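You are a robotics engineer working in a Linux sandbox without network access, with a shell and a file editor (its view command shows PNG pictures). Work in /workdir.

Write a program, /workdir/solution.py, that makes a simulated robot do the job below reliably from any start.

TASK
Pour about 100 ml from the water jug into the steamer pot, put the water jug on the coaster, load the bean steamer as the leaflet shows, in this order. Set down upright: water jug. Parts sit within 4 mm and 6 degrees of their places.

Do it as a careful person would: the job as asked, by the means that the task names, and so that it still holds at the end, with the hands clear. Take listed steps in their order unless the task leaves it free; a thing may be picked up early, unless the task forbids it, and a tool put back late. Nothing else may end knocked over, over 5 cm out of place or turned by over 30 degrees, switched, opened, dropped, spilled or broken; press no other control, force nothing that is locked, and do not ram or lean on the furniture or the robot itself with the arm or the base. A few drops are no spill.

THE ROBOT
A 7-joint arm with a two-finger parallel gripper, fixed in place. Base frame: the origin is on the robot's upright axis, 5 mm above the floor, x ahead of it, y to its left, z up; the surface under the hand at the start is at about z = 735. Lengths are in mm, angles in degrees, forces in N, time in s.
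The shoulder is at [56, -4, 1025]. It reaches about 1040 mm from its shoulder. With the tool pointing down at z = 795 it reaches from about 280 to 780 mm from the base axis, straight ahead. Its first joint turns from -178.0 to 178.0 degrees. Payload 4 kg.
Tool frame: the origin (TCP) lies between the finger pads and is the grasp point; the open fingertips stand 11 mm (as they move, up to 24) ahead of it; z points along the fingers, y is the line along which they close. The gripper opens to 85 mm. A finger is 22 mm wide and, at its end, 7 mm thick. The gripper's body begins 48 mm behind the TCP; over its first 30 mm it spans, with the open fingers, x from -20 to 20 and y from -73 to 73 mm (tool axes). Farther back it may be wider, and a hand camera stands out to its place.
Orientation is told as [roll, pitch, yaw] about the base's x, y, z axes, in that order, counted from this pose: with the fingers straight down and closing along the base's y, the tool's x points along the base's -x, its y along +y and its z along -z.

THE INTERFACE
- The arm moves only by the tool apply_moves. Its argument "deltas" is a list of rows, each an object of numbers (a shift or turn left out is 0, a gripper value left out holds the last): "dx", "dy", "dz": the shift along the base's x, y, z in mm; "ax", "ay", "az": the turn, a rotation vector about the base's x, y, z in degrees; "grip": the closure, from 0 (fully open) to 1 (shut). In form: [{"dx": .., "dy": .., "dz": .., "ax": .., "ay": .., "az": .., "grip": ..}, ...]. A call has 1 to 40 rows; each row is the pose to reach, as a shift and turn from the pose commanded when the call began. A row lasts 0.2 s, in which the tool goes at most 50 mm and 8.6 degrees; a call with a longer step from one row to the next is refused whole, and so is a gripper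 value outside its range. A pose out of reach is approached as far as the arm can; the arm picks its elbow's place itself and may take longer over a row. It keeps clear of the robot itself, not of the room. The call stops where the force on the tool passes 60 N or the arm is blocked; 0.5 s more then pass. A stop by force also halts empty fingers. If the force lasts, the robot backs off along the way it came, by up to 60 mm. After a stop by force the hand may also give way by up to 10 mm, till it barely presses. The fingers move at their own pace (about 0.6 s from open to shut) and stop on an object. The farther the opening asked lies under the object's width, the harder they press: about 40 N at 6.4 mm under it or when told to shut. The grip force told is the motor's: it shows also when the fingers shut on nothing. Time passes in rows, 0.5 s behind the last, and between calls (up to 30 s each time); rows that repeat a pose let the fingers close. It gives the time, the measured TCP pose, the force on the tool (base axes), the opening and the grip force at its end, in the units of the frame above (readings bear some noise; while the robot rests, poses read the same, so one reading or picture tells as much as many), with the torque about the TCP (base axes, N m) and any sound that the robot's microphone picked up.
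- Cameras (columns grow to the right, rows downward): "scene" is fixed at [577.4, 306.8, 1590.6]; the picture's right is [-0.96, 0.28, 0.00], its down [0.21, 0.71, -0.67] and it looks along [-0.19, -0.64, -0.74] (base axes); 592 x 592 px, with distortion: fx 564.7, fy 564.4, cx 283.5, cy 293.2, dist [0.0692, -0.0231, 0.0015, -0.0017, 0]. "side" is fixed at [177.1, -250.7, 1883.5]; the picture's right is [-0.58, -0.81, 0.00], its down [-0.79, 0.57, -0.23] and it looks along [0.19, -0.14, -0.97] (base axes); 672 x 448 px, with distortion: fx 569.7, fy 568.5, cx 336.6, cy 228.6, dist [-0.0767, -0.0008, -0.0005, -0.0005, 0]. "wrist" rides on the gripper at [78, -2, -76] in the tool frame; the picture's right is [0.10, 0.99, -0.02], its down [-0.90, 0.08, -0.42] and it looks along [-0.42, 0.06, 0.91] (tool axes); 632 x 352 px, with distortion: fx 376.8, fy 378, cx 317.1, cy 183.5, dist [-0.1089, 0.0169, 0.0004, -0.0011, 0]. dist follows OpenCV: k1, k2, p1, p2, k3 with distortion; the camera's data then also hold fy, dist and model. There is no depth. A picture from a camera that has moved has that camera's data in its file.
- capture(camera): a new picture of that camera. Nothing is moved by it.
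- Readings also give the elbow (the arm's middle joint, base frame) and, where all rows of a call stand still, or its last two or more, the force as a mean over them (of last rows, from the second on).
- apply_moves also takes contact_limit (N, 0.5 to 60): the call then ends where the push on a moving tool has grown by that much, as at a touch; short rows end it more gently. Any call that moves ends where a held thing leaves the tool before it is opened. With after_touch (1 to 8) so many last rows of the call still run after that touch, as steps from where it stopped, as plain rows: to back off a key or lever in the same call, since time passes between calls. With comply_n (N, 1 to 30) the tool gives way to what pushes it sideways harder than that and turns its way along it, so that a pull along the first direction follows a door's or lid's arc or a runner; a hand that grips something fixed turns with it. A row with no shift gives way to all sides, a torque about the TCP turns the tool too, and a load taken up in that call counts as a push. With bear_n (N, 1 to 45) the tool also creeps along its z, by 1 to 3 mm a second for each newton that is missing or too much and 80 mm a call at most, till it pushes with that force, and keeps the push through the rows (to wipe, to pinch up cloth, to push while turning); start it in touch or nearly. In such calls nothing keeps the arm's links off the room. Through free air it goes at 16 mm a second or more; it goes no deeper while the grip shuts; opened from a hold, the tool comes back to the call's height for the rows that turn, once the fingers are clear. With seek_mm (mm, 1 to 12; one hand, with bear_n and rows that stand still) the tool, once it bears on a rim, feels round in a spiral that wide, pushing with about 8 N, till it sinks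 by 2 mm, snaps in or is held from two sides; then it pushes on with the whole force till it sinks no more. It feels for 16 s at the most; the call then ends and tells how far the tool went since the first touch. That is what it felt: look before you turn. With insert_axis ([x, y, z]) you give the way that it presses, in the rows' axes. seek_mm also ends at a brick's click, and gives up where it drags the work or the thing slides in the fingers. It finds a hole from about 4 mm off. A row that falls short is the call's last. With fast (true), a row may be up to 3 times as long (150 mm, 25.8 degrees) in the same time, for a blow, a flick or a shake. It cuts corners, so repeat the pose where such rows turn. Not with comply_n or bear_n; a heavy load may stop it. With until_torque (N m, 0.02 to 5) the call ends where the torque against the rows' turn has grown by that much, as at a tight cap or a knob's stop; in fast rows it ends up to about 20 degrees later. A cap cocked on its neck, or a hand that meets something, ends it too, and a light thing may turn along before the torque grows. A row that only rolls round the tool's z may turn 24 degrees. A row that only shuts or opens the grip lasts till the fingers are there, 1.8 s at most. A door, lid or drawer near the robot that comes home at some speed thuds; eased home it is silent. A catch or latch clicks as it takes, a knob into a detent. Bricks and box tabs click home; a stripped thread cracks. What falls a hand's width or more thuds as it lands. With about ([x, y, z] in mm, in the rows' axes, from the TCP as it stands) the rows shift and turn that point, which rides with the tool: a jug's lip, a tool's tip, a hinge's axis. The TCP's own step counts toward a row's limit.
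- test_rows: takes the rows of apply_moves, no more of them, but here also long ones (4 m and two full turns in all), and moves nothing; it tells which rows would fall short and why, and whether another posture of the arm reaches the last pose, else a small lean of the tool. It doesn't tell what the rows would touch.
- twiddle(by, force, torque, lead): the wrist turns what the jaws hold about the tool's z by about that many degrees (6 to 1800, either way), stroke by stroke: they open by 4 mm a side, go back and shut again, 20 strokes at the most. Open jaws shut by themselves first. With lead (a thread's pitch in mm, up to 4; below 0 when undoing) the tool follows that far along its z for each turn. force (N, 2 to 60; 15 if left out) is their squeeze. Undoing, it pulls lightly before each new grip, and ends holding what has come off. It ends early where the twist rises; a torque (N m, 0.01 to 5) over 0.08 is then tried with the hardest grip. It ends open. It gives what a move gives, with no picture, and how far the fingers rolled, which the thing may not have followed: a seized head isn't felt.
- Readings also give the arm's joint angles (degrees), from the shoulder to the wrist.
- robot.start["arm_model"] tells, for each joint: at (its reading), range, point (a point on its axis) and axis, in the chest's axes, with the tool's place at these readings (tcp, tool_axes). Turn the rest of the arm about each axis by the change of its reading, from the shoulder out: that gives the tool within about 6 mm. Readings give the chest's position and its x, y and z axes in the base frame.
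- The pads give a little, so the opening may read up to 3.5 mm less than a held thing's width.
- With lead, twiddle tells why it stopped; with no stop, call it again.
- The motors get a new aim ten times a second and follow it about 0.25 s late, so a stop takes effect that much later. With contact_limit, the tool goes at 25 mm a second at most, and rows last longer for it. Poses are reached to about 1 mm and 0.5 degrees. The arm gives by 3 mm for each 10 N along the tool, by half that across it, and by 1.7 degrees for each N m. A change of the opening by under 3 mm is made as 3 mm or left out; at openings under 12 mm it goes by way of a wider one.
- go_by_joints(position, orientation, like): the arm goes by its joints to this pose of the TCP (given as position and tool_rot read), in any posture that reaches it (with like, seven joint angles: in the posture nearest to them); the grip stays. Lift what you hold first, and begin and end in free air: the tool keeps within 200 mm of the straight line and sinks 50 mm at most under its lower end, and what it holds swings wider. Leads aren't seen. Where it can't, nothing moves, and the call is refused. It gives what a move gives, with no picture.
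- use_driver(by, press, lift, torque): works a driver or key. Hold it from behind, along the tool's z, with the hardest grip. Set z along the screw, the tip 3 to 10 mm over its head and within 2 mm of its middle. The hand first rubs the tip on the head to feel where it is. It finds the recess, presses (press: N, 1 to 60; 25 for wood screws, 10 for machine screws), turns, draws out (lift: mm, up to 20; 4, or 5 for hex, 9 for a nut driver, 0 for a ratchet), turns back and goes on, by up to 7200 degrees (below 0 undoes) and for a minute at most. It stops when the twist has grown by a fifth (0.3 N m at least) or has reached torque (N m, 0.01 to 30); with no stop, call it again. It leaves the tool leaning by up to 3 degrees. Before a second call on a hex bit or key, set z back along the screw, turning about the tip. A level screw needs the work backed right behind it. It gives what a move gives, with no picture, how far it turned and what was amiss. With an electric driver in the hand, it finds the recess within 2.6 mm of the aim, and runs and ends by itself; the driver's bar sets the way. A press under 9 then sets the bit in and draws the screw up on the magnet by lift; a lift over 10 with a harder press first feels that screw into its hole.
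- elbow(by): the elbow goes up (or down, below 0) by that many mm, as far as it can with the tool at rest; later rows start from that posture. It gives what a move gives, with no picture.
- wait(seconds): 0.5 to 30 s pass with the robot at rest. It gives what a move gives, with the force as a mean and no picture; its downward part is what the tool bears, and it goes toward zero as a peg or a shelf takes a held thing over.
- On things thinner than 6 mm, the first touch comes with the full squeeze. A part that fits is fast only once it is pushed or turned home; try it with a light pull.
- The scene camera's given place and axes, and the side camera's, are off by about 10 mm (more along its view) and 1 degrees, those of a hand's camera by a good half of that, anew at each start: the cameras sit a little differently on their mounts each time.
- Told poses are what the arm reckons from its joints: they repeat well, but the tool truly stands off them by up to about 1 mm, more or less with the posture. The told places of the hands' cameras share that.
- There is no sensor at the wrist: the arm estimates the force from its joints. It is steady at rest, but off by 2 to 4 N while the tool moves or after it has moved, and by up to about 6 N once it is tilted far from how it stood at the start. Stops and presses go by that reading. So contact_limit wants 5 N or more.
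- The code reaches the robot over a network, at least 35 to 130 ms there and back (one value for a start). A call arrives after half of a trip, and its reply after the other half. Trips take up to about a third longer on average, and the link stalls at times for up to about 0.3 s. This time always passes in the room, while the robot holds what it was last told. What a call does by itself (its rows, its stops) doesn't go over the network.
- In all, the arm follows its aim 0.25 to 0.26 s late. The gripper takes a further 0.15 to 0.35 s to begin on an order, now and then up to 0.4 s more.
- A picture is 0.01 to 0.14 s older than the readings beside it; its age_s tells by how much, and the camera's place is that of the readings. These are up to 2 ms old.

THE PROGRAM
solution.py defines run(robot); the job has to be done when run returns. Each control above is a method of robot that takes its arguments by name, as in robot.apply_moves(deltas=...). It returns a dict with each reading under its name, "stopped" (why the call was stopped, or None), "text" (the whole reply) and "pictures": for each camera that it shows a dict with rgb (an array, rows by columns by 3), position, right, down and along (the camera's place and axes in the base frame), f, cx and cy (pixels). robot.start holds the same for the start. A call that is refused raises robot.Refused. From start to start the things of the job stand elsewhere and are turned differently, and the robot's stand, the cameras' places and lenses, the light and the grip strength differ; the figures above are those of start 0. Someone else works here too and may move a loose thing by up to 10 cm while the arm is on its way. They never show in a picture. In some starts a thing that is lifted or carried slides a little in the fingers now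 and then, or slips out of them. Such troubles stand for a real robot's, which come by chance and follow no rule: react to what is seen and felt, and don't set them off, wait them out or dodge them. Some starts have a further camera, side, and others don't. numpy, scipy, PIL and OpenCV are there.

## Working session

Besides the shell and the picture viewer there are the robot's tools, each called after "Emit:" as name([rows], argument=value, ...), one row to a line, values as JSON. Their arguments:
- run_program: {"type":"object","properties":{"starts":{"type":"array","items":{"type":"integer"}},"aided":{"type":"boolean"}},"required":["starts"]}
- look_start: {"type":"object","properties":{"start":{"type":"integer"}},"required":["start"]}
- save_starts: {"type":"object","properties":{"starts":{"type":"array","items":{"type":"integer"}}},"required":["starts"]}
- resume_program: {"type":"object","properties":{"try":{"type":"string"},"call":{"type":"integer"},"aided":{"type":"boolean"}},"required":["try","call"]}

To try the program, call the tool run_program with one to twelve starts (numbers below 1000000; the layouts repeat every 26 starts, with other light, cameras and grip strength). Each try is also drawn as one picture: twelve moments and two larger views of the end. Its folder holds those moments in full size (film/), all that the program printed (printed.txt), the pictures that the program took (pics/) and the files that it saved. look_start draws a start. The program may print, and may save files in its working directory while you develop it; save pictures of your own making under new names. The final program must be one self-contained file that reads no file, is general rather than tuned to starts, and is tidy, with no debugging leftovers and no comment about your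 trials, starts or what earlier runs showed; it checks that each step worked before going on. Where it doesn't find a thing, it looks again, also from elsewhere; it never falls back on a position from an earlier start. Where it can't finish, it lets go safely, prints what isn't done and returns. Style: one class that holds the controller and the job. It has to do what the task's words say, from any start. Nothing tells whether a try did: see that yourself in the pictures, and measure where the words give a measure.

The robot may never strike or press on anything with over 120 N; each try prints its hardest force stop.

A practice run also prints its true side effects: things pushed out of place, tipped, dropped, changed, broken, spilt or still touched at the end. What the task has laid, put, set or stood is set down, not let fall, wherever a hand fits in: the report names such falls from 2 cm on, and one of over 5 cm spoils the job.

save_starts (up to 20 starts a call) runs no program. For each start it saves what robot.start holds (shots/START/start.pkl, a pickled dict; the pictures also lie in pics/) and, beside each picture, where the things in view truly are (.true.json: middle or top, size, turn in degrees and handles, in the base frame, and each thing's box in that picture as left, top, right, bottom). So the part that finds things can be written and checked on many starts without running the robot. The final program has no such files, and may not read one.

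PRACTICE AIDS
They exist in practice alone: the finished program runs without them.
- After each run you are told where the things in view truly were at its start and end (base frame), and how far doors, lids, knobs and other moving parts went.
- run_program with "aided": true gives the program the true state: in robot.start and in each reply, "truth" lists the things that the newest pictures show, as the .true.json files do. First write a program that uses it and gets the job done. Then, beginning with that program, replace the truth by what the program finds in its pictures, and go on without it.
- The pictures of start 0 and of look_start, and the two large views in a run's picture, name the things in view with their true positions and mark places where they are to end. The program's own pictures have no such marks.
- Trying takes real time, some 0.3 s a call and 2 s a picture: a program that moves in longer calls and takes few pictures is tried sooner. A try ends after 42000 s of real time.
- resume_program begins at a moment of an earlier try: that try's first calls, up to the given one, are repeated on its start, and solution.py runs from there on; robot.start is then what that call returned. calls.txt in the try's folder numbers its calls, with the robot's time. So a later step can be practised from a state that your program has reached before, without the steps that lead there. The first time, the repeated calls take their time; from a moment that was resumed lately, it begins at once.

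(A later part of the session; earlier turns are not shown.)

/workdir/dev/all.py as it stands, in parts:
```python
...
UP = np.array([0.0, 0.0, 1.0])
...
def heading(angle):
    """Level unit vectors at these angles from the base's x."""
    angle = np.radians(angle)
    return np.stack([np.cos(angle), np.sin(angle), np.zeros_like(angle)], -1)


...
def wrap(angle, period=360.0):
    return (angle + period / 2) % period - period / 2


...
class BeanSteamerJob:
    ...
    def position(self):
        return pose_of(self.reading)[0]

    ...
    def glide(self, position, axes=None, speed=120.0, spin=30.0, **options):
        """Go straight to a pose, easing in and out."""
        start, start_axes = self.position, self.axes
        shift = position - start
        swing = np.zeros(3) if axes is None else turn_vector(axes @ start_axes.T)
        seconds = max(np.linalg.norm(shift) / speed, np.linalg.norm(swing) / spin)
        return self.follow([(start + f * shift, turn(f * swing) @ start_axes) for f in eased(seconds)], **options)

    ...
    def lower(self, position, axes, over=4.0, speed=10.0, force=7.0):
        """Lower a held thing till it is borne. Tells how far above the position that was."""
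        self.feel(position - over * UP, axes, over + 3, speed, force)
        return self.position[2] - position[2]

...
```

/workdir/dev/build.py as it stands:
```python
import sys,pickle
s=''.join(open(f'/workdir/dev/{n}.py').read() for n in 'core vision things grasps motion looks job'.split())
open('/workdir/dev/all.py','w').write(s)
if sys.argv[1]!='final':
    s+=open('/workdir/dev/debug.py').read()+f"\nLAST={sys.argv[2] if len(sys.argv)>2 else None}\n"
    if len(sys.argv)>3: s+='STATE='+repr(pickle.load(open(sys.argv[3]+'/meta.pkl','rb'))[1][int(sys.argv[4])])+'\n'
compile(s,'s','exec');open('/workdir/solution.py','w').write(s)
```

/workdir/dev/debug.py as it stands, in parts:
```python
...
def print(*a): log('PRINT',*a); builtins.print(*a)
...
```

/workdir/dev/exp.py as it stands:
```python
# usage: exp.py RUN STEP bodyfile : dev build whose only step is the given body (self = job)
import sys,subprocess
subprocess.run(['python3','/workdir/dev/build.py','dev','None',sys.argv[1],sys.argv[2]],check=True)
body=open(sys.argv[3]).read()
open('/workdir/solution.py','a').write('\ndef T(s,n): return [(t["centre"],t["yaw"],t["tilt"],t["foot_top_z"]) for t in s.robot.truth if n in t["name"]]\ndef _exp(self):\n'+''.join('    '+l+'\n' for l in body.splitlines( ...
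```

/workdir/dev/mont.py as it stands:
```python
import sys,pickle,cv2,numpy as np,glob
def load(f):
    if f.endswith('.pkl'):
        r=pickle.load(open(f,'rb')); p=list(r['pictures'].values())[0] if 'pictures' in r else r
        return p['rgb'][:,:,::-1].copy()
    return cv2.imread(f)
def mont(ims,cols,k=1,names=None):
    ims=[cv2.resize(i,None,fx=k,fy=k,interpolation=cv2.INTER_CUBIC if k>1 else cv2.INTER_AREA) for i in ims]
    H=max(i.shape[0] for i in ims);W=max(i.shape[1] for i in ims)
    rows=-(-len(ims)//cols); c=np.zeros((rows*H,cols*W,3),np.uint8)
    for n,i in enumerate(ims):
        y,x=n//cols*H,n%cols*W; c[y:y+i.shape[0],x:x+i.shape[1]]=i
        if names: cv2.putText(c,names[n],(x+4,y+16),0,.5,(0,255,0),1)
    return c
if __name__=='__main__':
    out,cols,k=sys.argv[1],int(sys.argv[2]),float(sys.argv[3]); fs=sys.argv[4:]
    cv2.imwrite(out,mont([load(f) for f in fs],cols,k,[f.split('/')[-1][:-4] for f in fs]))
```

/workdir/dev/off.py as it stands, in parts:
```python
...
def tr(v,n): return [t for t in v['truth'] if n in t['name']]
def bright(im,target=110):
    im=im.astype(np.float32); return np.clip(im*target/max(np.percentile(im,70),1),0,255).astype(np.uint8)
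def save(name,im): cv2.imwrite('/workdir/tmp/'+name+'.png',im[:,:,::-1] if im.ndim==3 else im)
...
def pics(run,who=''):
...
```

```bash
cd /workdir && grep EXP runs/025_start117/log.txt | sed 's/EXP//; s/pot 0\/0 //; s/basket 0\/0 //; s/beans 0 //'
```

```text
 0 lowered 0.8 True lid 1/-1 [0.5, 0.3, 1.8]
    opened lid 0/0 [0.7, -0.1, 1.4]
    lifted lid 1/0 [0.3, -0.4, -0.9]
 1 lowered -0.2 True lid 2/0 [0.7, -0.1, 0.1]
    opened lid 0/0 [0.9, 0.2, 0.3]
    lifted lid 1/0 [-1.0, -0.3, -1.3]
 2 lowered -0.2 True lid 2/0 [-0.7, 0.5, 0.8]
    opened lid 1/0 [-0.6, 0.4, 0.0]
    lifted lid 0/0 [0.5, -0.2, -0.3]
 3 lowered -0.7 True lid 3/0 [-0.4, 0.4, 1.7]
    opened lid 0/0 [-0.2, 0.4, 1.9]
    lifted lid 0/0 [-2.0, 1.4, -0.8]
 4 lowered -0.3 True lid 1/-1 [-1.7, 0.5, 2.5]
    opened lid 0/0 [-1.7, 0.6, 2.2]
    lifted lid 1/0 [-0.7, 0.0, -0.6]
 5 lowered -0.2 True lid 2/0 [-0.9, 1.7, -0.4]
    opened lid 0/0 [-0.8, 1.4, 0.0]
    lifted basket 0/1 lid 1/0 [0.5, -0.5, -1.5]
 6 lowered -0.3 True lid 1/0 [-1.5, -0.1, -0.1]
    opened lid 0/0 [-1.7, 0.0, 0.3]
    lifted lid 0/0 [-0.5, 0.0, -2.1]
 7 lowered -0.5 True lid 1/1 [-0.2, 0.1, 0.3]
    opened lid 0/0 [0.1, 0.3, -0.1]
    lifted basket 1/0 lid 0/0 beans 1 [-0.5, 1.2, -0.9]
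 8 lowered 0.0 True lid 2/-1 beans 1 [0.0, 0.8, 1.2]
    opened lid 1/0 [0.2, 0.8, 1.1]
    lifted lid 0/0 beans 1 [-1.6, 0.1, -2.5]
 9 lowered -0.1 True lid 2/0 [-0.8, -0.8, 1.4]
    opened lid 0/0 [-1.0, -0.6, 1.2]
    lifted lid 0/0 beans 1 [-2.5, -0.9, -2.8]
 10 lowered -0.4 True lid 2/0 beans 1 [1.0, 0.6, 0.7]
    opened lid 0/0 [0.8, 0.5, 1.1]
    lifted lid 0/0 beans 1 [-0.7, -0.1, -0.1]
 11 lowered -0.3 True lid 1/0 [-0.7, -0.1, 1.3]
    opened lid 0/0 [-0.9, -0.1, 1.3]
    lifted lid 1/0 beans 1 [-1.3, -1.4, -0.6]
 12 lowered -0.3 True lid 0/0 [-0.4, -0.1, 1.0]
    opened lid 0/0 [-0.5, -0.2, 1.0]
    lifted lid 1/0 beans 1 [-0.1, -0.4, -0.6]
 13 lowered 0.9 True basket 1/0 lid 2/0 [1.0, 0.9, 1.7]
    opened lid 0/0 [1.0, 0.6, 1.3]
    lifted lid 0/0 [-0.3, 0.7, -0.6]
```

```bash
cd /workdir && python3 - <<'E'
s=open('tmp/b.txt').read()
s=s.replace("h = self.lower(position, axes, over=6.0, speed=8)","self.glide(position - 5 * UP, axes, speed=8); h = self.position[2] - position[2]").replace("1.2 * heading","(1.2 if i < 6 else 2.5) * heading").replace("range(14)","range(12)")
open('tmp/b.txt','w').write(s)
E
python3 dev/exp.py runs/024_start117 12 tmp/b.txt
```

```text
(no output)
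```

Emit:
resume_program(try="024_start117", call=408, aided=true)

```text
start 117: the program ran to its end; ended at 892 s after 129 calls; force stops 0; side effects: none; picture: runs/026_start117/film.png
truly, at the start (base frame, mm): water jug middle [687.0, -534.0, 785.0], turned -83.0 degrees; steamer pot middle [650.0, -143.0, 773.0], turned -75.0 degrees; coaster middle [511.0, -546.0, 741.0], turned -127.0 degrees; steamer basket middle [664.0, 47.0, 768.0], turned -77.0 degrees; steamer lid middle [666.0, 264.0, 766.0], turned -72.0 degrees; steamer divider middle [624.0, -372.0, 766.0], turned -179.0 degrees; steamer divider middle [624.0, -414.0, 766.0], turned -179.0 degrees; green bean bundle middle [478.0, -193.0, 749.0], turned -89.0 degrees; green bean bundle middle [429.0, -382.0, 749.0], turned -140.0 degrees; green bean bundle middle [526.0, -306.0, 757.0], turned -25.0 degrees; green bean bundle middle [802.0, -420.0, 749.0], turned 179.0 degrees
truly, at the end (base frame, mm): water jug middle [501.0, -553.0, 791.0], turned -145.0 degrees; steamer pot middle [652.0, -142.0, 773.0], turned -77.0 degrees; coaster middle [511.0, -546.0, 741.0], turned -127.0 degrees; steamer basket middle [652.0, -141.0, 828.0], turned -76.0 degrees; steamer lid middle [652.0, -140.0, 879.0], turned -91.0 degrees; steamer divider middle [652.0, -141.0, 822.0], turned 104.0 degrees; steamer divider middle [652.0, -141.0, 822.0], turned -166.0 degrees; green bean bundle middle [611.0, -117.0, 813.0], turned 59.0 degrees; green bean bundle middle [678.0, -99.0, 813.0], turned 147.0 degrees; green bean bundle middle [628.0, -185.0, 813.0], turned -32.0 degrees; green bean bundle middle [694.0, -170.0, 813.0], turned -122.0 degrees; leaflet middle [928.0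, -124.0, 871.0], turned -101.0 degrees; small cutting board middle [623.0, -349.0, 749.0], turned -89.0 degrees
```

```bash
cd /workdir && grep EXP runs/026_start117/log.txt | sed 's/EXP//; s/pot 0\/0 //; s/basket 0\/0 //; s/beans 0 //' | grep -v "lifted lid ./0"
```

```text
 0 lowered 1.0 False basket 1/0 lid 2/0 beans 1 [-2.3, 0.0, 7.8]
    opened lid 0/0 [0.0, -0.3, 0.9]
 1 lowered -5.3 False lid 2/0 [-0.1, 0.6, -0.7]
    opened lid 0/0 [-0.1, 0.6, 1.1]
 2 lowered -0.6 False lid 1/-1 [-2.0, -1.4, 6.2]
    opened lid 0/0 [-1.2, -0.3, 0.9]
 3 lowered -4.1 False lid 2/0 [-0.6, 0.9, 0.3]
    opened lid 1/0 [-0.9, 0.0, 0.7]
    lifted pot 2/-2 basket 0/-2 lid 4/21 beans 3 [-1.2, -0.9, -1.1]
 4 lowered -2.7 False basket 1/0 lid 2/0 beans 1 [0.5, 2.3, 1.5]
    opened lid 0/0 [-1.3, -0.6, 0.5]
 5 lowered -4.3 False lid 4/0 [0.9, 0.7, 3.0]
    opened lid 0/0 [0.6, 0.3, 1.1]
 6 lowered -0.4 False basket 1/0 lid 2/-1 beans 1 [-0.4, 1.4, 7.3]
    opened lid 1/0 [-1.2, 0.2, 1.3]
 7 lowered -0.1 False basket 1/0 lid 6/0 beans 1 [-2.9, 0.3, 6.6]
    opened lid 0/0 [-1.0, -0.2, 0.8]
 8 lowered -5.2 False lid 6/-1 beans 1 [0.3, -0.8, -0.6]
    opened lid 1/0 [0.4, 0.5, 0.4]
    lifted basket 1/0 lid 1/0 beans 1 [-0.6, 0.4, -2.0]
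 9 lowered -0.3 False basket 1/1 lid 3/0 beans 1 [-0.8, 0.8, 6.2]
    opened lid 0/0 [-0.7, 0.3, 0.9]
    lifted basket 1/0 lid 0/-1 [0.5, 0.0, -0.3]
 10 lowered -4.6 False basket 1/0 lid 4/0 beans 1 [0.6, -0.1, 0.5]
    opened lid 1/1 [0.8, 0.7, 1.6]
 11 lowered -0.8 False basket 1/0 lid 4/0 beans 1 [-0.8, -1.1, 6.8]
    opened lid 0/0 [-0.6, -1.4, 1.4]
```

```bash
cd /workdir && awk '/PIC48 /,/PIC50 /' runs/024_start104/log.txt | dev/f 150; python3 - <<'E'
exec(open('dev/off.py').read())
ims=[]
for v in pics('024*104')[:56]:
    if v['i'] in (16,48,49,53): ims.append(bright(v['rgb']))
    if v['i'] in (16,31,32,48,49,50,53): print(v['name'],[(u['centre'],u['yaw'],u['tilt']) for u in tr(v,'divider')+tr(v,'board')])
save('a',np.vstack([np.hstack(ims[i:i+2]) for i in range(0,4,2)]))
import os
for r in sorted(glob.glob('runs/01[5-8]*')+glob.glob('runs/024*')):
    try: M=pickle.load(open(r+'/meta.pkl','rb'))[0]
    except: continue
    for m in M[:20]:
        if tr(m,'board') and len(tr(m,'divider'))==2:
            b=tr(m,'board')[0];x=[(round((np.array(u['centre'])-b['centre'])@heading(b['yaw'])),round(wrap(u['yaw']-b['yaw']+90,180))) for u in tr(m,'divider')]
            if abs(x[0][0]-20)>4 or abs(x[1][0]-62)>4 or x[0][1]**2+x[1][1]**2>8: print(r[5:],x,end='; ')
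            break
E
```

```text
#229 PIC48 insert_divider/locate/inspect_divider/look/picture_from/snap
 = inspect_divider settle <[ 289.6 -624. 782.6] 150.6 q0.71> moved [ 0.1 -0.2 0. ] 0.6
 = inspect_divider blue divider (<[ 289.6 -624. 782.6] 150.6 q0.71>, view) err [ 0.6 2. -0.4] -0.4 tilt 7
 = choose blue divider (180, 0) 
#230 take/set_opening t 434.2 [244.9, -609.1, 899.5] [0.0, 24.5, 150.5] F [-1.2, 0.6, 0.0] w 16.1 0.1 
#231 travel/glide t 435.6 [244.5, -609.0, 948.9] [0.0, 24.5, 150.5] F [-0.5, -0.3, 0.3] w 16.1 0.1 
#232 travel/sweep t 437.4 [303.9, -632.6, 949.4] [-0.1, 0.1, 150.3] F [-1.4, 0.1, 0.8] w 16.1 0.0 
#233 travel/glide t 439.1 [305.0, -632.3, 848.6] [0.0, 0.0, 150.6] F [-0.2, 0.4, 1.7] w 16.1 0.0 
#234 PIC49 insert_divider/take/snap
#235 take/glide t 440.6 [304.1, -632.3, 833.7] [0.0, 0.0, 150.6] F [-0.4, 1.3, 1.3] w 16.1 0.0 
#236 feel/glide t 444.0 [305.4, -632.0, 789.0] [0.0, 0.0, 150.6] F [-1.7, -0.3, -0.5] w 16.1 0.0 
#237 take/set_opening t 445.3 [305.3, -632.0, 789.0] [0.0, 0.0, 151.1] F [-1.1, -0.5, -0.2] w 3.9 86.6 
 = take blue divider None <[ 289.6 -624. 782.6] 150.6 q0.71>err [ 0.6 2. -0.4] -0.4 tilt 7
#238 insert_divider/glide t 447.3 [304.2, -632.3, 819.1] [0.0, 0.0, 151.1] F [-0.9, 0.2, -1.4] w 3.9 86.3 
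#239 travel/glide t 449.3 [305.0, -632.4, 949.1] [0.0, 0.0, 151.1] F [-0.9, -0.9, -0.3] w 3.9 86.5 
#240 travel/sweep t 453.1 [434.7, -468.7, 950.2] [0.1, -0.2, 56.6] F [-1.5, 1.2, -0.4] w 3.9 86.6 
#241 travel/raise_elbow t 454.3 [434.5, -469.1, 950.3] [0.1, -0.3, 56.7] F [-0.8, 0.4, -0.4] w 3.9 86.8 
#242 travel/glide t 455.6 [434.9, -469.4, 919.5] [-0.1, 0.1, 56.7] F [-0.6, 0.2, 0.0] w 3.9 86.4 
#243 PIC50 insert_divider/lower_divider/snap
16 find_things [([281.0, -637.0, 763.0], 150.0, 0), ([262.0, -662.0, 763.0], 150.0, 0), ([291.0, -619.0, 746.0], -120.0, 0)]
31 pour [([281.0, -637.0, 763.0], 150.0, 0), ([262.0, -662.0, 763.0], 150.0, 0), ([291.0, -619.0, 746.0], -120.0, 0)]
32 pour [([289.0, -626.0, 763.0], 151.0, 7), ([269.0, -654.0, 763.0], 150.0, 0), ([298.0, -610.0, 746.0], -119.0, 0)]
48 insert_divider [([289.0, -626.0, 763.0], 151.0, 7), ([269.0, -654.0, 763.0], 150.0, 0), ([298.0, -610.0, 746.0], -119.0, 0)]
49 insert_divider [([289.0, -626.0, 763.0], 151.0, 7), ([269.0, -654.0, 763.0], 150.0, 0), ([298.0, -610.0, 746.0], -119.0, 0)]
50 insert_divider [([444.0, -456.0, 894.0], 57.0, 0), ([274.0, -643.0, 753.0], 151.0, 64), ([300.0, -606.0, 746.0], -119.0, 0)]
53 insert_divider [([445.0, -455.0, 819.0], 57.0, 0), ([274.0, -643.0, 753.0], 151.0, 64)]
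015_start28 [(20, 16), (62, 0)]; 015_start29 [(20, 0), (61, -13)]; 015_start33 [(23, 14), (61, 15)]; 015_start34 [(7, -1), (62, 0)]; 015_start37 [(9, 4), (62, 0)]; 015_start53 [(18, 13), (62, 0)]; 015_start62 [(21, -13), (74, 1)]; 016_start34 [(7, -1), (62, 0)]; 016_start37 [(9, 4), (62, 0)]; 016_start55 [(20, 0), (61, -13)]; 016_start62 [(21, -13), (74, 1)]; 017_start56 [(-213, 80), (-213, -10)]; 018_start78 [(21, 0), (51, 0)]; 018_start79 [(18, 13), (62, 0)]; 018_start80 [(20, 16), (62, 0)]; 018_start83 [(20, 16), (62, 0)]; 018_start85 [(23, 14), (61, 15)]; 018_start86 [(7, -1), (62, 0)]; 018_start88 [(21, -13), (74, 1)]; 024_start104 [(21, 0), (52, 0)]; 024_start105 [(18, 13), (62, 0)]; 024_start107 [(20, 0), (61, -13)]; 024_start109 [(20, 16), (62, 0)]; 024_start111 [(23, 14), (61, 15)]; 024_start114 [(21, -13), (74, 1)]; 024_start115 [(9, 4), (62, 0)]; 
```

```bash
cd /workdir && ls dev && wc -l dev/*.py && cat dev/job.py
```

```text
aidhead.py
all.py
base0.py
base1.py
beans.py
beans2.py
build.py
core.py
debug.py
ed.py
exp.py
f
grasps.py
job.py
lg
looks.py
mont.py
motion.py
motion_old.py
moves.py
off.py
ok.py
rel.py
run1.py
run2.py
run3.py
run4.py
run5.py
run6.py
things.py
vision.py
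    32 dev/aidhead.py
  1637 dev/all.py
    46 dev/base0.py
    51 dev/base1.py
    11 dev/beans.py
    25 dev/beans2.py
     7 dev/build.py
   130 dev/core.py
    75 dev/debug.py
    13 dev/ed.py
     5 dev/exp.py
   105 dev/grasps.py
   434 dev/job.py
   183 dev/looks.py
    17 dev/mont.py
   278 dev/motion.py
   106 dev/motion_old.py
     9 dev/moves.py
    42 dev/off.py
    12 dev/ok.py
    10 dev/rel.py
    27 dev/run1.py
    36 dev/run2.py
    45 dev/run3.py
    23 dev/run4.py
    28 dev/run5.py
    10 dev/run6.py
   408 dev/things.py
    99 dev/vision.py
  3904 total

    # ------------------------------------------------------------ making room

    def bundle_choice(self, name, lean=None, **changed):
        """The arguments of the best grasp of a bundle. With the lean needed in the basket, only those fit for loading."""
        bundle = self.things[name]
        if lean is None:
            choices = [(abs(pitch) / 10 + abs(roll) / 4 + angle % 180 / 45, (angle, pitch, roll))
                       for angle in (0, 180, 90, -90) for pitch in (0, 10, -10, 20, -20, 30, -30, 40, -40, 48)
                       for roll in ((0, 8, -8) if angle % 180 else (0, 8, -8, 16, -16))]
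        else:
            choices = [(4 * (1 - share), (angle, 0, share * lean)) for angle in (0, 180) for share in (1, 0.5, 0)]
        twist = bundle.yaw - self.azimuth(bundle.middle)
        choices = [(cost + abs(wrap(twist + arguments[0])) / 180, arguments) for cost, arguments in choices]
        return self.choose(name, bundle_grasp, choices, **changed)

    def take_bundle(self, name, view, arguments):
        """Grip a bundle and lift it clear. In the basket, the dividers hide too much of it for a closer fit."""
        bundle = self.things[name]
        if self.in_basket(bundle.middle):
            self.take(name, bundle_grasp, arguments, partial(confirmed, model=SHADED_BUNDLE, thing=bundle))
            self.glide(self.position + 40 * UP, speed=40)
        else:
            self.take(name, bundle_grasp, arguments, lambda close: refit_bundle([view, close], bundle))
            self.glide(self.position + 15 * UP - 25 * self.axes[:, 2], speed=40)

    def free_place(self, name, grasp):
        """A middle and yaw on the open table, to which a grasp can take a bundle."""
        bundle = self.things[name]
        posts = np.vstack([self.posts((name,)), self.board, np.r_[self.things["coaster"].middle, 85]])
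        spots = [at_height(self.shoulder + radius * heading(self.azimuth(self.things["pot"].middle) + angle),
                           self.table + BUNDLE_HEIGHT)
                 for radius in range(560, 330, -20) for angle in range(-30, 46, 5)]
        start = self.above(grasp.position, grasp.axes), grasp.axes
        for spot in sorted(spots, key=lambda spot: -min(floor_room(np.r_[spot, 30][None], posts), 55)):
            for swing in (0, 30, -30, 60, -60, 90, -90, 120, -120):
                yaw = bundle.yaw + self.azimuth(spot) - self.azimuth(bundle.middle) + swing
                there = carried(grasp, bundle, spot, yaw)
                way = self.arc(start, (self.above(there.position, there.axes), there.axes), np.linspace(0.1, 1, 10))
                if self.room_for(name, there) > 10 and all(self.posture(*pose) is not None for pose in way):
                    return spot, yaw
        raise RuntimeError(f"there is no free place for the {name}")

    def shift_bundle(self, name, view):
        """Move a bundle to the open table, where the hand can take it from straight above."""
        arguments = self.bundle_choice(name)
        self.take_bundle(name, view, arguments)
        bundle = self.things[name]
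        spot, yaw = self.free_place(name, self.held)
        self.set_down(carried(self.held, bundle, spot, yaw))
        self.things[name] = bundle._replace(middle=spot, yaw=yaw)

    def make_room(self, **changed):
        """Shift the bundles that would be under things in their new places, or shut in by them."""
        new_posts = np.vstack([posts_of(*item) for item in changed.items()])
        for name in BUNDLES:
            blocking = floor_room(posts_of(name, self.things[name]), new_posts[:1]) < 3
            if (blocking or self.bundle_choice(name, **changed) is None) and self.bundle_choice(name):
                self.shift_bundle(name, self.locate(name)[1])

    # ------------------------------------------------------------ the water

    def side_room(self, grasp):
        """Room for a side grasp of the jug. The wrist has to stay on the side away from the wall."""
        slant = wrap(bearing(grasp.axes[:, 2]) - self.azimuth(grasp.position))
        return self.room_for("jug", grasp) if -60 < slant < 30 else -100.0

    def inspect_jug(self):
        """Locate the jug; the first time, also read how much water it holds."""
        jug, view = self.locate("jug")
        if self.water_at_start is None:
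            views = [view, self.look(jug.middle + 50 * UP, 230, lean=24)]
            level, clearness = water_level(views, settle(views, JUG, jug.middle, jug.yaw, "xyza").middle, lowest=20.0)
            if clearness < 0.05:
                raise RuntimeError("the water's level can't be read")
            self.water_at_start = water_volume(level)
        return jug

    def grip_jug(self, grasp_of, arguments):
        jug = self.things["jug"]
        self.take("jug", grasp_of, arguments, lambda view: settle([view], JUG, jug.middle, jug.yaw))

    def turn_jug(self, jug):
        """Take the jug round its body and turn it on the spot, so that its handle can be reached."""
        plans = []
        for angle in (55, 45, 35, -35, -45, -55):
            grasp = body_grasp(jug, angle)
            for slant in (0, 8, -8, 16, -16, 22, -22):
                turned = jug._replace(yaw=self.azimuth(jug.middle) - 90 + slant)
                room = min(map(self.side_room, (grasp, body_grasp(turned, angle), handle_grasp(turned))))
                plans.append((min(room, 12) - abs(slant) / 10, angle, turned))
        room, angle, turned = max(plans, key=lambda plan: plan[0])
        self.grip_jug(body_grasp, (angle,) if room > 0 else None)
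        there = carried(self.held, self.things["jug"], turned.middle, turned.yaw)
        self.glide(self.position + 10 * UP, speed=20)
        self.glide(there.position + 10 * UP, there.axes, spin=18)
        self.lower(there.position, there.axes, speed=6)
        self.release()
        self.things["jug"] = turned

    def parked_jug(self):
        """The jug as it is to stand on the coaster. The nearer that is, the more the hand has to come in aslant."""
        middle = self.things["coaster"].middle + 6 * UP
        jugs = [Sighting(middle, self.azimuth(middle) - 90 + slant, 1.0)
                for slant in (-5, -15, -25, -35, 5, -45, -55, 15, -65)]
        return max(jugs, key=lambda jug: min(self.side_room(handle_grasp(jug)), 12))

    def take_jug(self):
        jug = self.inspect_jug()
        if self.side_room(handle_grasp(jug)) < 4:
            self.turn_jug(jug)
            self.inspect_jug()
        self.grip_jug(handle_grasp, ())
        self.glide(self.position + 30 * UP, speed=30)

    def glance(self, name):
        """With the jug in hand, look past it to see where the pot or the coaster is now. Gives the picture."""
        for _ in range(4):
            known = self.things[name].middle
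            axes = turn([0, 0, self.azimuth(known) - 25 - bearing(self.held.axes[:, 2])]) @ self.held.axes
            sights = [axes @ self.camera_axes @ [0.45, rise, 1] for rise in (0.15, 0.05, -0.05, -0.15)]
            stands = [known + sight * 310 / sight[2] - axes @ self.camera_place for sight in sights]
            stand = next((stand for stand in stands if self.posture(stand, axes) is not None), stands[-1])
            self.travel(stand, axes, **GENTLY)
            view = self.snap()
            seen = seen_near(name, view, known)
            if seen.quality < 0.25:
                break
            if level_distance(seen.middle, known) < 4:
                return view
            self.things[name] = seen
        raise RuntimeError(f"the {name} isn't where it was seen")

    def pouring_poses(self, lip, yaw, tilts):
        """Tool poses that keep the jug's spout low over the pot, and its base over the pot as well, for the drips."""
        pot, poses = self.things["pot"].middle, []
        for tilt in tilts:
            axes = (turn(-tilt * heading(yaw)) @ turn([0, 0, yaw - self.things["jug"].yaw - 90]) @ self.held.axes)
            base = 70 + np.interp(tilt, [0, 20, 52, 62, 75], [35, 15, -10, -5, 6])
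            height = base + max(JUG_HEIGHT * np.cos(np.radians(tilt)) - 13 * np.sin(np.radians(tilt)), 8)
            poses.append((pot + 28 * heading(yaw + 90) + height * UP - axes @ lip, axes))
        return poses

    def bring_jug_over_pot(self):
        """Gives the spout's place in the tool frame and the hand's yaw. Looks twice if the pot doesn't show below."""
        for _ in range(2):
            jug = self.seen_in_hand("jug", JUG, self.glance("pot"))
            lip = self.axes.T @ (jug.middle - 46 * heading(jug.yaw) + JUG_HEIGHT * UP - self.position)
            pot = self.things["pot"]
            yaw = min(self.azimuth(pot.middle) - np.array([20, 30, 40, 50, 60]),
                      key=lambda yaw: sum(self.posture(*pose) is None
                                          for pose in self.pouring_poses(lip, yaw, range(0, 81, 10))))
            self.travel(*self.pouring_poses(lip, yaw, [0])[0], **GENTLY)
            seen = settle([self.snap()], POT, pot.middle, pot.yaw)
            if seen.quality > 0.12 and level_distance(seen.middle, pot.middle) < 6:
                break
        return lip, yaw

    def tip_jug(self, lip, yaw, keep):
        """Tip the jug so far that it keeps so many millilitres, and right it again."""
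        tilts = np.arange(88.0, 5.0, -0.5)
        brim, last = np.interp([self.water_at_start + 25, keep], [volume_kept(tilt) for tilt in tilts], tilts)
        flowing = np.r_[brim + (last - brim) * eased(3.2), np.full(9, last), last + (brim - last) * eased(1.4)]
        for part in (brim * eased(brim / 16), flowing, np.r_[np.full(5, brim), brim * (1 - eased(brim / 20))]):
            self.follow(self.pouring_poses(lip, yaw, part))
        self.reading = self.robot.wait(seconds=2.0)

    def pour(self):
        """Pour the portion; tip further only if two pictures clearly show too much left in the jug."""
        self.locate("pot")
        self.locate("coaster")
        self.make_room(jug=self.parked_jug())
        self.take_jug()
        keep = self.water_at_start - PORTION
        for _ in range(3):
            self.tip_jug(*self.bring_jug_over_pot(), keep)
            level, clearness = np.min([water_level([view], self.seen_in_hand("jug", JUG, view).middle, 4.0)
                                       for view in (self.snap(), self.glance("pot"))], axis=0)
            missing = PORTION - self.water_at_start + water_volume(level)
            if missing < 10 or clearness < 0.07:
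                return
            keep -= min(missing, 12)
        raise RuntimeError("too little water came out")

    def park_jug(self):
        """Stand the jug on the coaster, and again if it is then seen off the middle."""
        for limit in (3.0, 4.0, 10.0):
            if not self.held:
                self.take_jug()
            self.glance("coaster")
            goal = self.parked_jug()
            there = carried(self.held, self.things["jug"], goal.middle, goal.yaw)
            self.travel(there.position + 35 * UP, there.axes, **GENTLY)
            position = self.position + goal.middle - self.seen_in_hand("jug", JUG, self.snap()).middle
            self.glide(position + 18 * UP, there.axes, speed=30)
            if self.lower(position, there.axes, over=8.0) > 12:
                raise RuntimeError("something is in the way on the coaster")
            self.release()
            self.things["jug"] = goal
            jug, view = self.locate("jug")
            coaster = seen_near("coaster", view, self.things["coaster"].middle)
            if level_distance(jug.middle, goal.middle) < limit and level_distance(coaster.middle, goal.middle) < 12:
                return
        raise RuntimeError("the jug isn't in the middle of the coaster")

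    # ------------------------------------------------------------ the steamer

    def stack_basket(self):
        """Set the basket on the pot, with their handles in line."""
        if self.things["basket"].middle[2] < self.table + 30:
            pot, _ = self.locate("pot")
            self.make_room(basket=pot._replace(middle=pot.middle + 60 * UP))
        pot, (basket, _) = self.things["pot"], self.locate("basket")
        azimuth = self.azimuth(basket.middle)
        choices = [(abs(wrap(basket.yaw + angle - azimuth - 135)) / 90 + abs(wrap(basket.yaw + angle + side - azimuth)) / 90
                    + pitch / 3, (angle, side, pitch))
                   for angle in (45, 135, -45, -135) for side in (90, -90) for pitch in (0, 12, 24)]
        self.take("basket", wall_grasp, self.choose("basket", wall_grasp, choices),
                  lambda view: fit_basket(view, basket.middle, 30, basket.yaw))
        basket = self.things["basket"]
        goal = Sighting(pot.middle + 60 * UP, basket.yaw + wrap(pot.yaw - basket.yaw, 180), 1.0)
        there = carried(self.held, basket, goal.middle, goal.yaw)
        self.glide(self.position + 30 * UP, speed=30)
        self.travel(there.position + 30 * UP, there.axes, **GENTLY)
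        for _ in range(2):
            view = self.snap()
            floor = goal.middle + (self.position[2] - there.position[2] + 4) * UP
            holes = match_holes(view, floor[2], floor, 30, least=20)
            if holes is None:
                raise RuntimeError("the basket sits badly in the fingers")
            middle, axes = pattern_pose(view, holes, floor[2])
            yaw = bearing(axes[:, 0])
            swing = turn([0, 0, yaw + wrap(goal.yaw - yaw, 90)]) @ axes.T
            there = there._replace(position=goal.middle + 4 * UP + swing @ (self.position - middle), axes=swing @ self.axes)
            self.glide(there.position + 18 * UP, there.axes, speed=40)
        if abs(self.lower(there.position, there.axes, over=7.0)) > 5:
            raise RuntimeError("the basket didn't sink into the pot")
        self.release()
        self.things["basket"] = goal
        basket, _ = self.locate("basket")
        if np.linalg.norm(basket.middle - goal.middle) > 3.5 or abs(wrap(basket.yaw - goal.yaw, 180)) > 4:
            raise RuntimeError("the basket sits askew on the pot")

    def press(self, point, yaw):
        """Press on a point with the shut fingertips. Tells how far above the point they were stopped."""
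        position, axes = point + fingertip(0) * UP, tool_axes(yaw)
        self.glide(position + 32 * UP, axes)
        if self.opening > 2:
            self.set_opening(0)
        height = self.lower(position, axes, speed=14, force=10.0)
        self.glide(position + 32 * UP, axes)
        return height

    def lower_divider(self, name, angle):
        """Lower the held divider into its guides; where it catches, try a little to either side. Gives its place."""
        divider = self.lined_up(name)
        for aside in (0.0, 0.0, 2.5, -2.5):
            basket = self.things["basket"]
            azimuth = self.azimuth(basket.middle)
            yaw = azimuth + wrap(basket.yaw + angle - azimuth, 180)
            there = carried(self.held, divider, basket.middle + SEATS[name] * UP, yaw)
            self.travel(there.position + 75 * UP, there.axes)
            view = self.snap()
            fresh = fit_basket(view, basket.middle, near_yaw=basket.yaw)
            if fresh is None:
                raise RuntimeError(f"the {name} isn't over the basket")
            self.things["basket"] = fresh
            goal = Sighting(fresh.middle + SEATS[name] * UP, yaw + fresh.yaw - basket.yaw, 1.0)
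            slide = self.slide_seen(divider, divider_end_model(DIVIDERS[name]), view)
            there = carried(self.held, divider, goal.middle + (aside - slide) * heading(goal.yaw), goal.yaw)
            self.glide(there.position + 66 * UP, there.axes, speed=60)
            if self.lower(there.position, there.axes, over=6.0, speed=14, force=8.0) < 24:
                return goal
            self.glide(there.position + 66 * UP, speed=40)
        raise RuntimeError(f"the {name} doesn't go into its guides")

    def insert_divider(self, name, angle):
        """Slide a divider into the basket's guides, at an angle to the handles, and feel that both ends are down."""
        divider, _ = self.locate(name)
        choices = [(abs(wrap(divider.yaw + end - self.azimuth(divider.middle))) / 90 + abs(pitch) / 4, (end, pitch))
                   for end in (0, 180) for pitch in (0, 8, -8, 16, -16, 24, 32)]
        arguments = min(choices)[1] if self.in_basket(divider.middle) else self.choose(name, divider_grasp, choices)
        self.take(name, divider_grasp, arguments, partial(confirmed, model=divider_model(DIVIDERS[name]), thing=divider))
        self.glide(self.position + 30 * UP, speed=30)
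        goal = self.lower_divider(name, angle)
        self.release()
        heights = [self.press(goal.middle + along * heading(goal.yaw), goal.yaw) for along in (35, -35)]
        if max(heights) > 2:
            heights = [self.press(goal.middle + along * heading(goal.yaw), goal.yaw) for along in (0, 35, -35)][1:]
        self.things[name] = goal._replace(middle=goal.middle + np.mean(heights) * UP)
        if max(np.abs(heights)) > 3:
            raise RuntimeError(f"the {name} isn't down in its guides")
        self.divided = all(self.in_basket(self.things[other].middle) for other in DIVIDERS)

    def see_basket(self, view):
        """Where a picture shows the basket, once the dividers are in."""
        basket = fit_divided_basket(view, *self.things["basket"][:2])
        if basket is None:
            raise RuntimeError("the basket isn't where it was seen")
        self.things["basket"] = basket
        return basket

    def bundle_place(self, angle):
        """A bundle as it is to lie along the basket's wall, with the yaw that is handier for the arm."""
        basket = self.things["basket"]
        azimuth, outward = self.azimuth(basket.middle), basket.yaw + angle
        return Sighting(basket.middle + BUNDLE_RING * heading(outward) + (4 + BUNDLE_HEIGHT) * UP,
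                        azimuth + wrap(outward + 90 - azimuth, 180), 1.0)

    def laying_pose(self, name, angle):
        """The tool's pose that has the held bundle in its place."""
        goal, yaw, _ = self.bundle_place(angle)
        axes = tool_axes(yaw, 0, lean_in_basket(self.things["basket"], goal, yaw))
        return goal + axes @ self.held.axes.T @ (self.held.position - self.lined_up(name).middle), axes

    def lay_bundle(self, name, angle):
        """Lower the held bundle into its quarter; where it catches, allow for how it is seen in the fingers."""
        for share in (0.0, 0.6, 1.0):
            position, axes = self.laying_pose(name, angle)
            self.travel(position + 68 * UP, axes)
            view, known = self.snap(), self.things["basket"]
            if level_distance(self.see_basket(view).middle, known.middle) < 2:
                self.things["basket"] = known
            position, axes = self.laying_pose(name, angle)
            position -= share * self.slide_seen(self.lined_up(name), BUNDLE, view) * axes[:, 0]
            self.glide(position + 64 * UP, axes, speed=60)
            if self.lower(position, axes, speed=15, force=6.0) < 10:
                self.release(29.0)
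                self.things[name] = self.bundle_place(angle)
                return
        raise RuntimeError(f"the {name} doesn't go down into its quarter")

    def check_bundles(self):
        """See that no bundle was pushed aside by a later one."""
        view = self.locate("basket")[1]
        for name, angle in BUNDLES.items():
            goal = self.bundle_place(angle)
            seen = settle([view], SHADED_BUNDLE, goal.middle, goal.yaw, "xya")
            if seen.quality < 0.2 or level_distance(seen.middle, goal.middle) > 3 or abs(seen.yaw - goal.yaw) > 4.5:
                self.load_bundle(name, angle)

    def load_bundle(self, name, angle):
        """Lay a bundle in the quarter at an angle to the handles, and lay it anew till it is seen in its place."""
        for _ in range(5):
            bundle, view = self.locate(name)
            inside = self.in_basket(bundle.middle)
            basket = self.see_basket(view) if inside else self.things["basket"]
            goal = self.bundle_place(angle)
            if inside:
                if level_distance(bundle.middle, goal.middle) < 2.5 and abs(wrap(bundle.yaw - goal.yaw, 180)) < 3.5:
                    return
                end = 180 * (abs(wrap(bundle.yaw - self.azimuth(bundle.middle))) > 90)
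                arguments = end, 0, lean_in_basket(basket, bundle.middle, bundle.yaw + end), 30.0
            else:
                arguments = self.bundle_choice(name, lean_in_basket(basket, goal.middle, goal.yaw))
            if arguments:
                self.take_bundle(name, view, arguments)
                self.lay_bundle(name, angle)
            else:
                self.shift_bundle(name, view)
        raise RuntimeError(f"the {name} doesn't stay in its place")

    def lid_in_hand(self, view):
        """The held lid's knob and lean. A seen slide counts the less, the nearer it is to the picture's own error."""
        middle, axes = self.pose_in_hand(self.things["lid"], view)
        gripped = middle + KNOB_HEIGHT * axes[:, 2]
        slides = np.array([(x, 0, z) for x in range(-10, 11, 2) for z in range(-6, 9, 2)]) @ view["pose"][1].T
        knob, lean, quality = fit_leaning_lid([view], gripped + slides)
        if quality < 0.4:
            raise RuntimeError("the lid sits badly in the fingers")
        share = np.clip((np.hypot(np.linalg.norm(knob - gripped), lean_of(lean)) - 1.5) / 3, 0, 1)
        return gripped + share * (knob - gripped), turn(share * turn_vector(lean))

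    def close_lid(self):
        """Put the lid on, and see that it lies flat and in the middle."""
        lid, _ = self.locate("lid")
        choices = [(pitch / 5 + abs(slant) / 45, (self.azimuth(lid.middle) + slant, pitch))
                   for slant in (0, 45, -45, 90) for pitch in (0, 8, 16, 24, 32)]
        self.take("lid", knob_grasp, self.choose("lid", knob_grasp, choices), lambda view: fit_lid([view], lid.middle))
        self.glide(self.position + 30 * UP, speed=30)
        lid, basket = self.things["lid"], self.things["basket"]
        yaw = lid.yaw + self.azimuth(basket.middle) - self.azimuth(lid.middle)
        there = carried(self.held, lid, basket.middle + SEATS["lid"] * UP, yaw)
        self.travel(there.position + 40 * UP, there.axes, **GENTLY)
        view = self.snap()
        seen = fit_divided_basket(view, basket.middle, basket.yaw)
        if seen and level_distance(seen.middle, basket.middle) > 3:
            basket = self.things["basket"] = seen
        goal = basket.middle + SEATS["lid"] * UP
        knob, lean = self.lid_in_hand(view)
        position, axes = goal + KNOB_HEIGHT * UP + lean.T @ (self.position - knob), lean.T @ self.axes
        self.glide(position + 26 * UP, axes, speed=40)
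        if self.lower(position, axes, over=6.0, speed=8) > 12:
            raise RuntimeError("the lid doesn't go down on the basket")
        self.release()
        self.things["lid"] = lid._replace(middle=goal)
        lid, view = self.locate("lid")
        _, lean, _ = fit_leaning_lid([view], [lid.middle + KNOB_HEIGHT * UP])
        if lean_of(lean) > 1.8 or level_distance(lid.middle, goal) > 6:
            raise RuntimeError("the lid sits askew")

    # ------------------------------------------------------------ the job

    def attempt(self, what, step):
        for _ in range(4):
            try:
                step()
                return True
            except (RuntimeError, self.robot.Refused) as trouble:
                print(f"Trying to {what}: {trouble}.")
                self.let_go()
        return False

    def steps(self):
        return [("calibrate the camera", self.calibrate_camera), ("find the things", self.find_things),
                ("pour the water", self.pour), ("put the jug on the coaster", self.park_jug),
                ("set the basket on the pot", self.stack_basket),
                *((f"put in the {name}", partial(self.insert_divider, name, angle))
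                  for name, angle in zip(DIVIDERS, (90, 0))),
                *((f"lay in the {name}", partial(self.load_bundle, name, angle)) for name, angle in BUNDLES.items()),
                ("check the bundles", self.check_bundles),
                ("put on the lid", self.close_lid)]

    def run(self):
        steps = self.steps()
        for index, (what, step) in enumerate(steps):
            if not self.attempt(what, step):
                print("Not done: " + "; ".join(what for what, _ in steps[index:]) + ".")
                return
        print("The water is poured, the jug is on the coaster and the steamer is loaded.")


def run(robot):
    BeanSteamerJob(robot).run()
```

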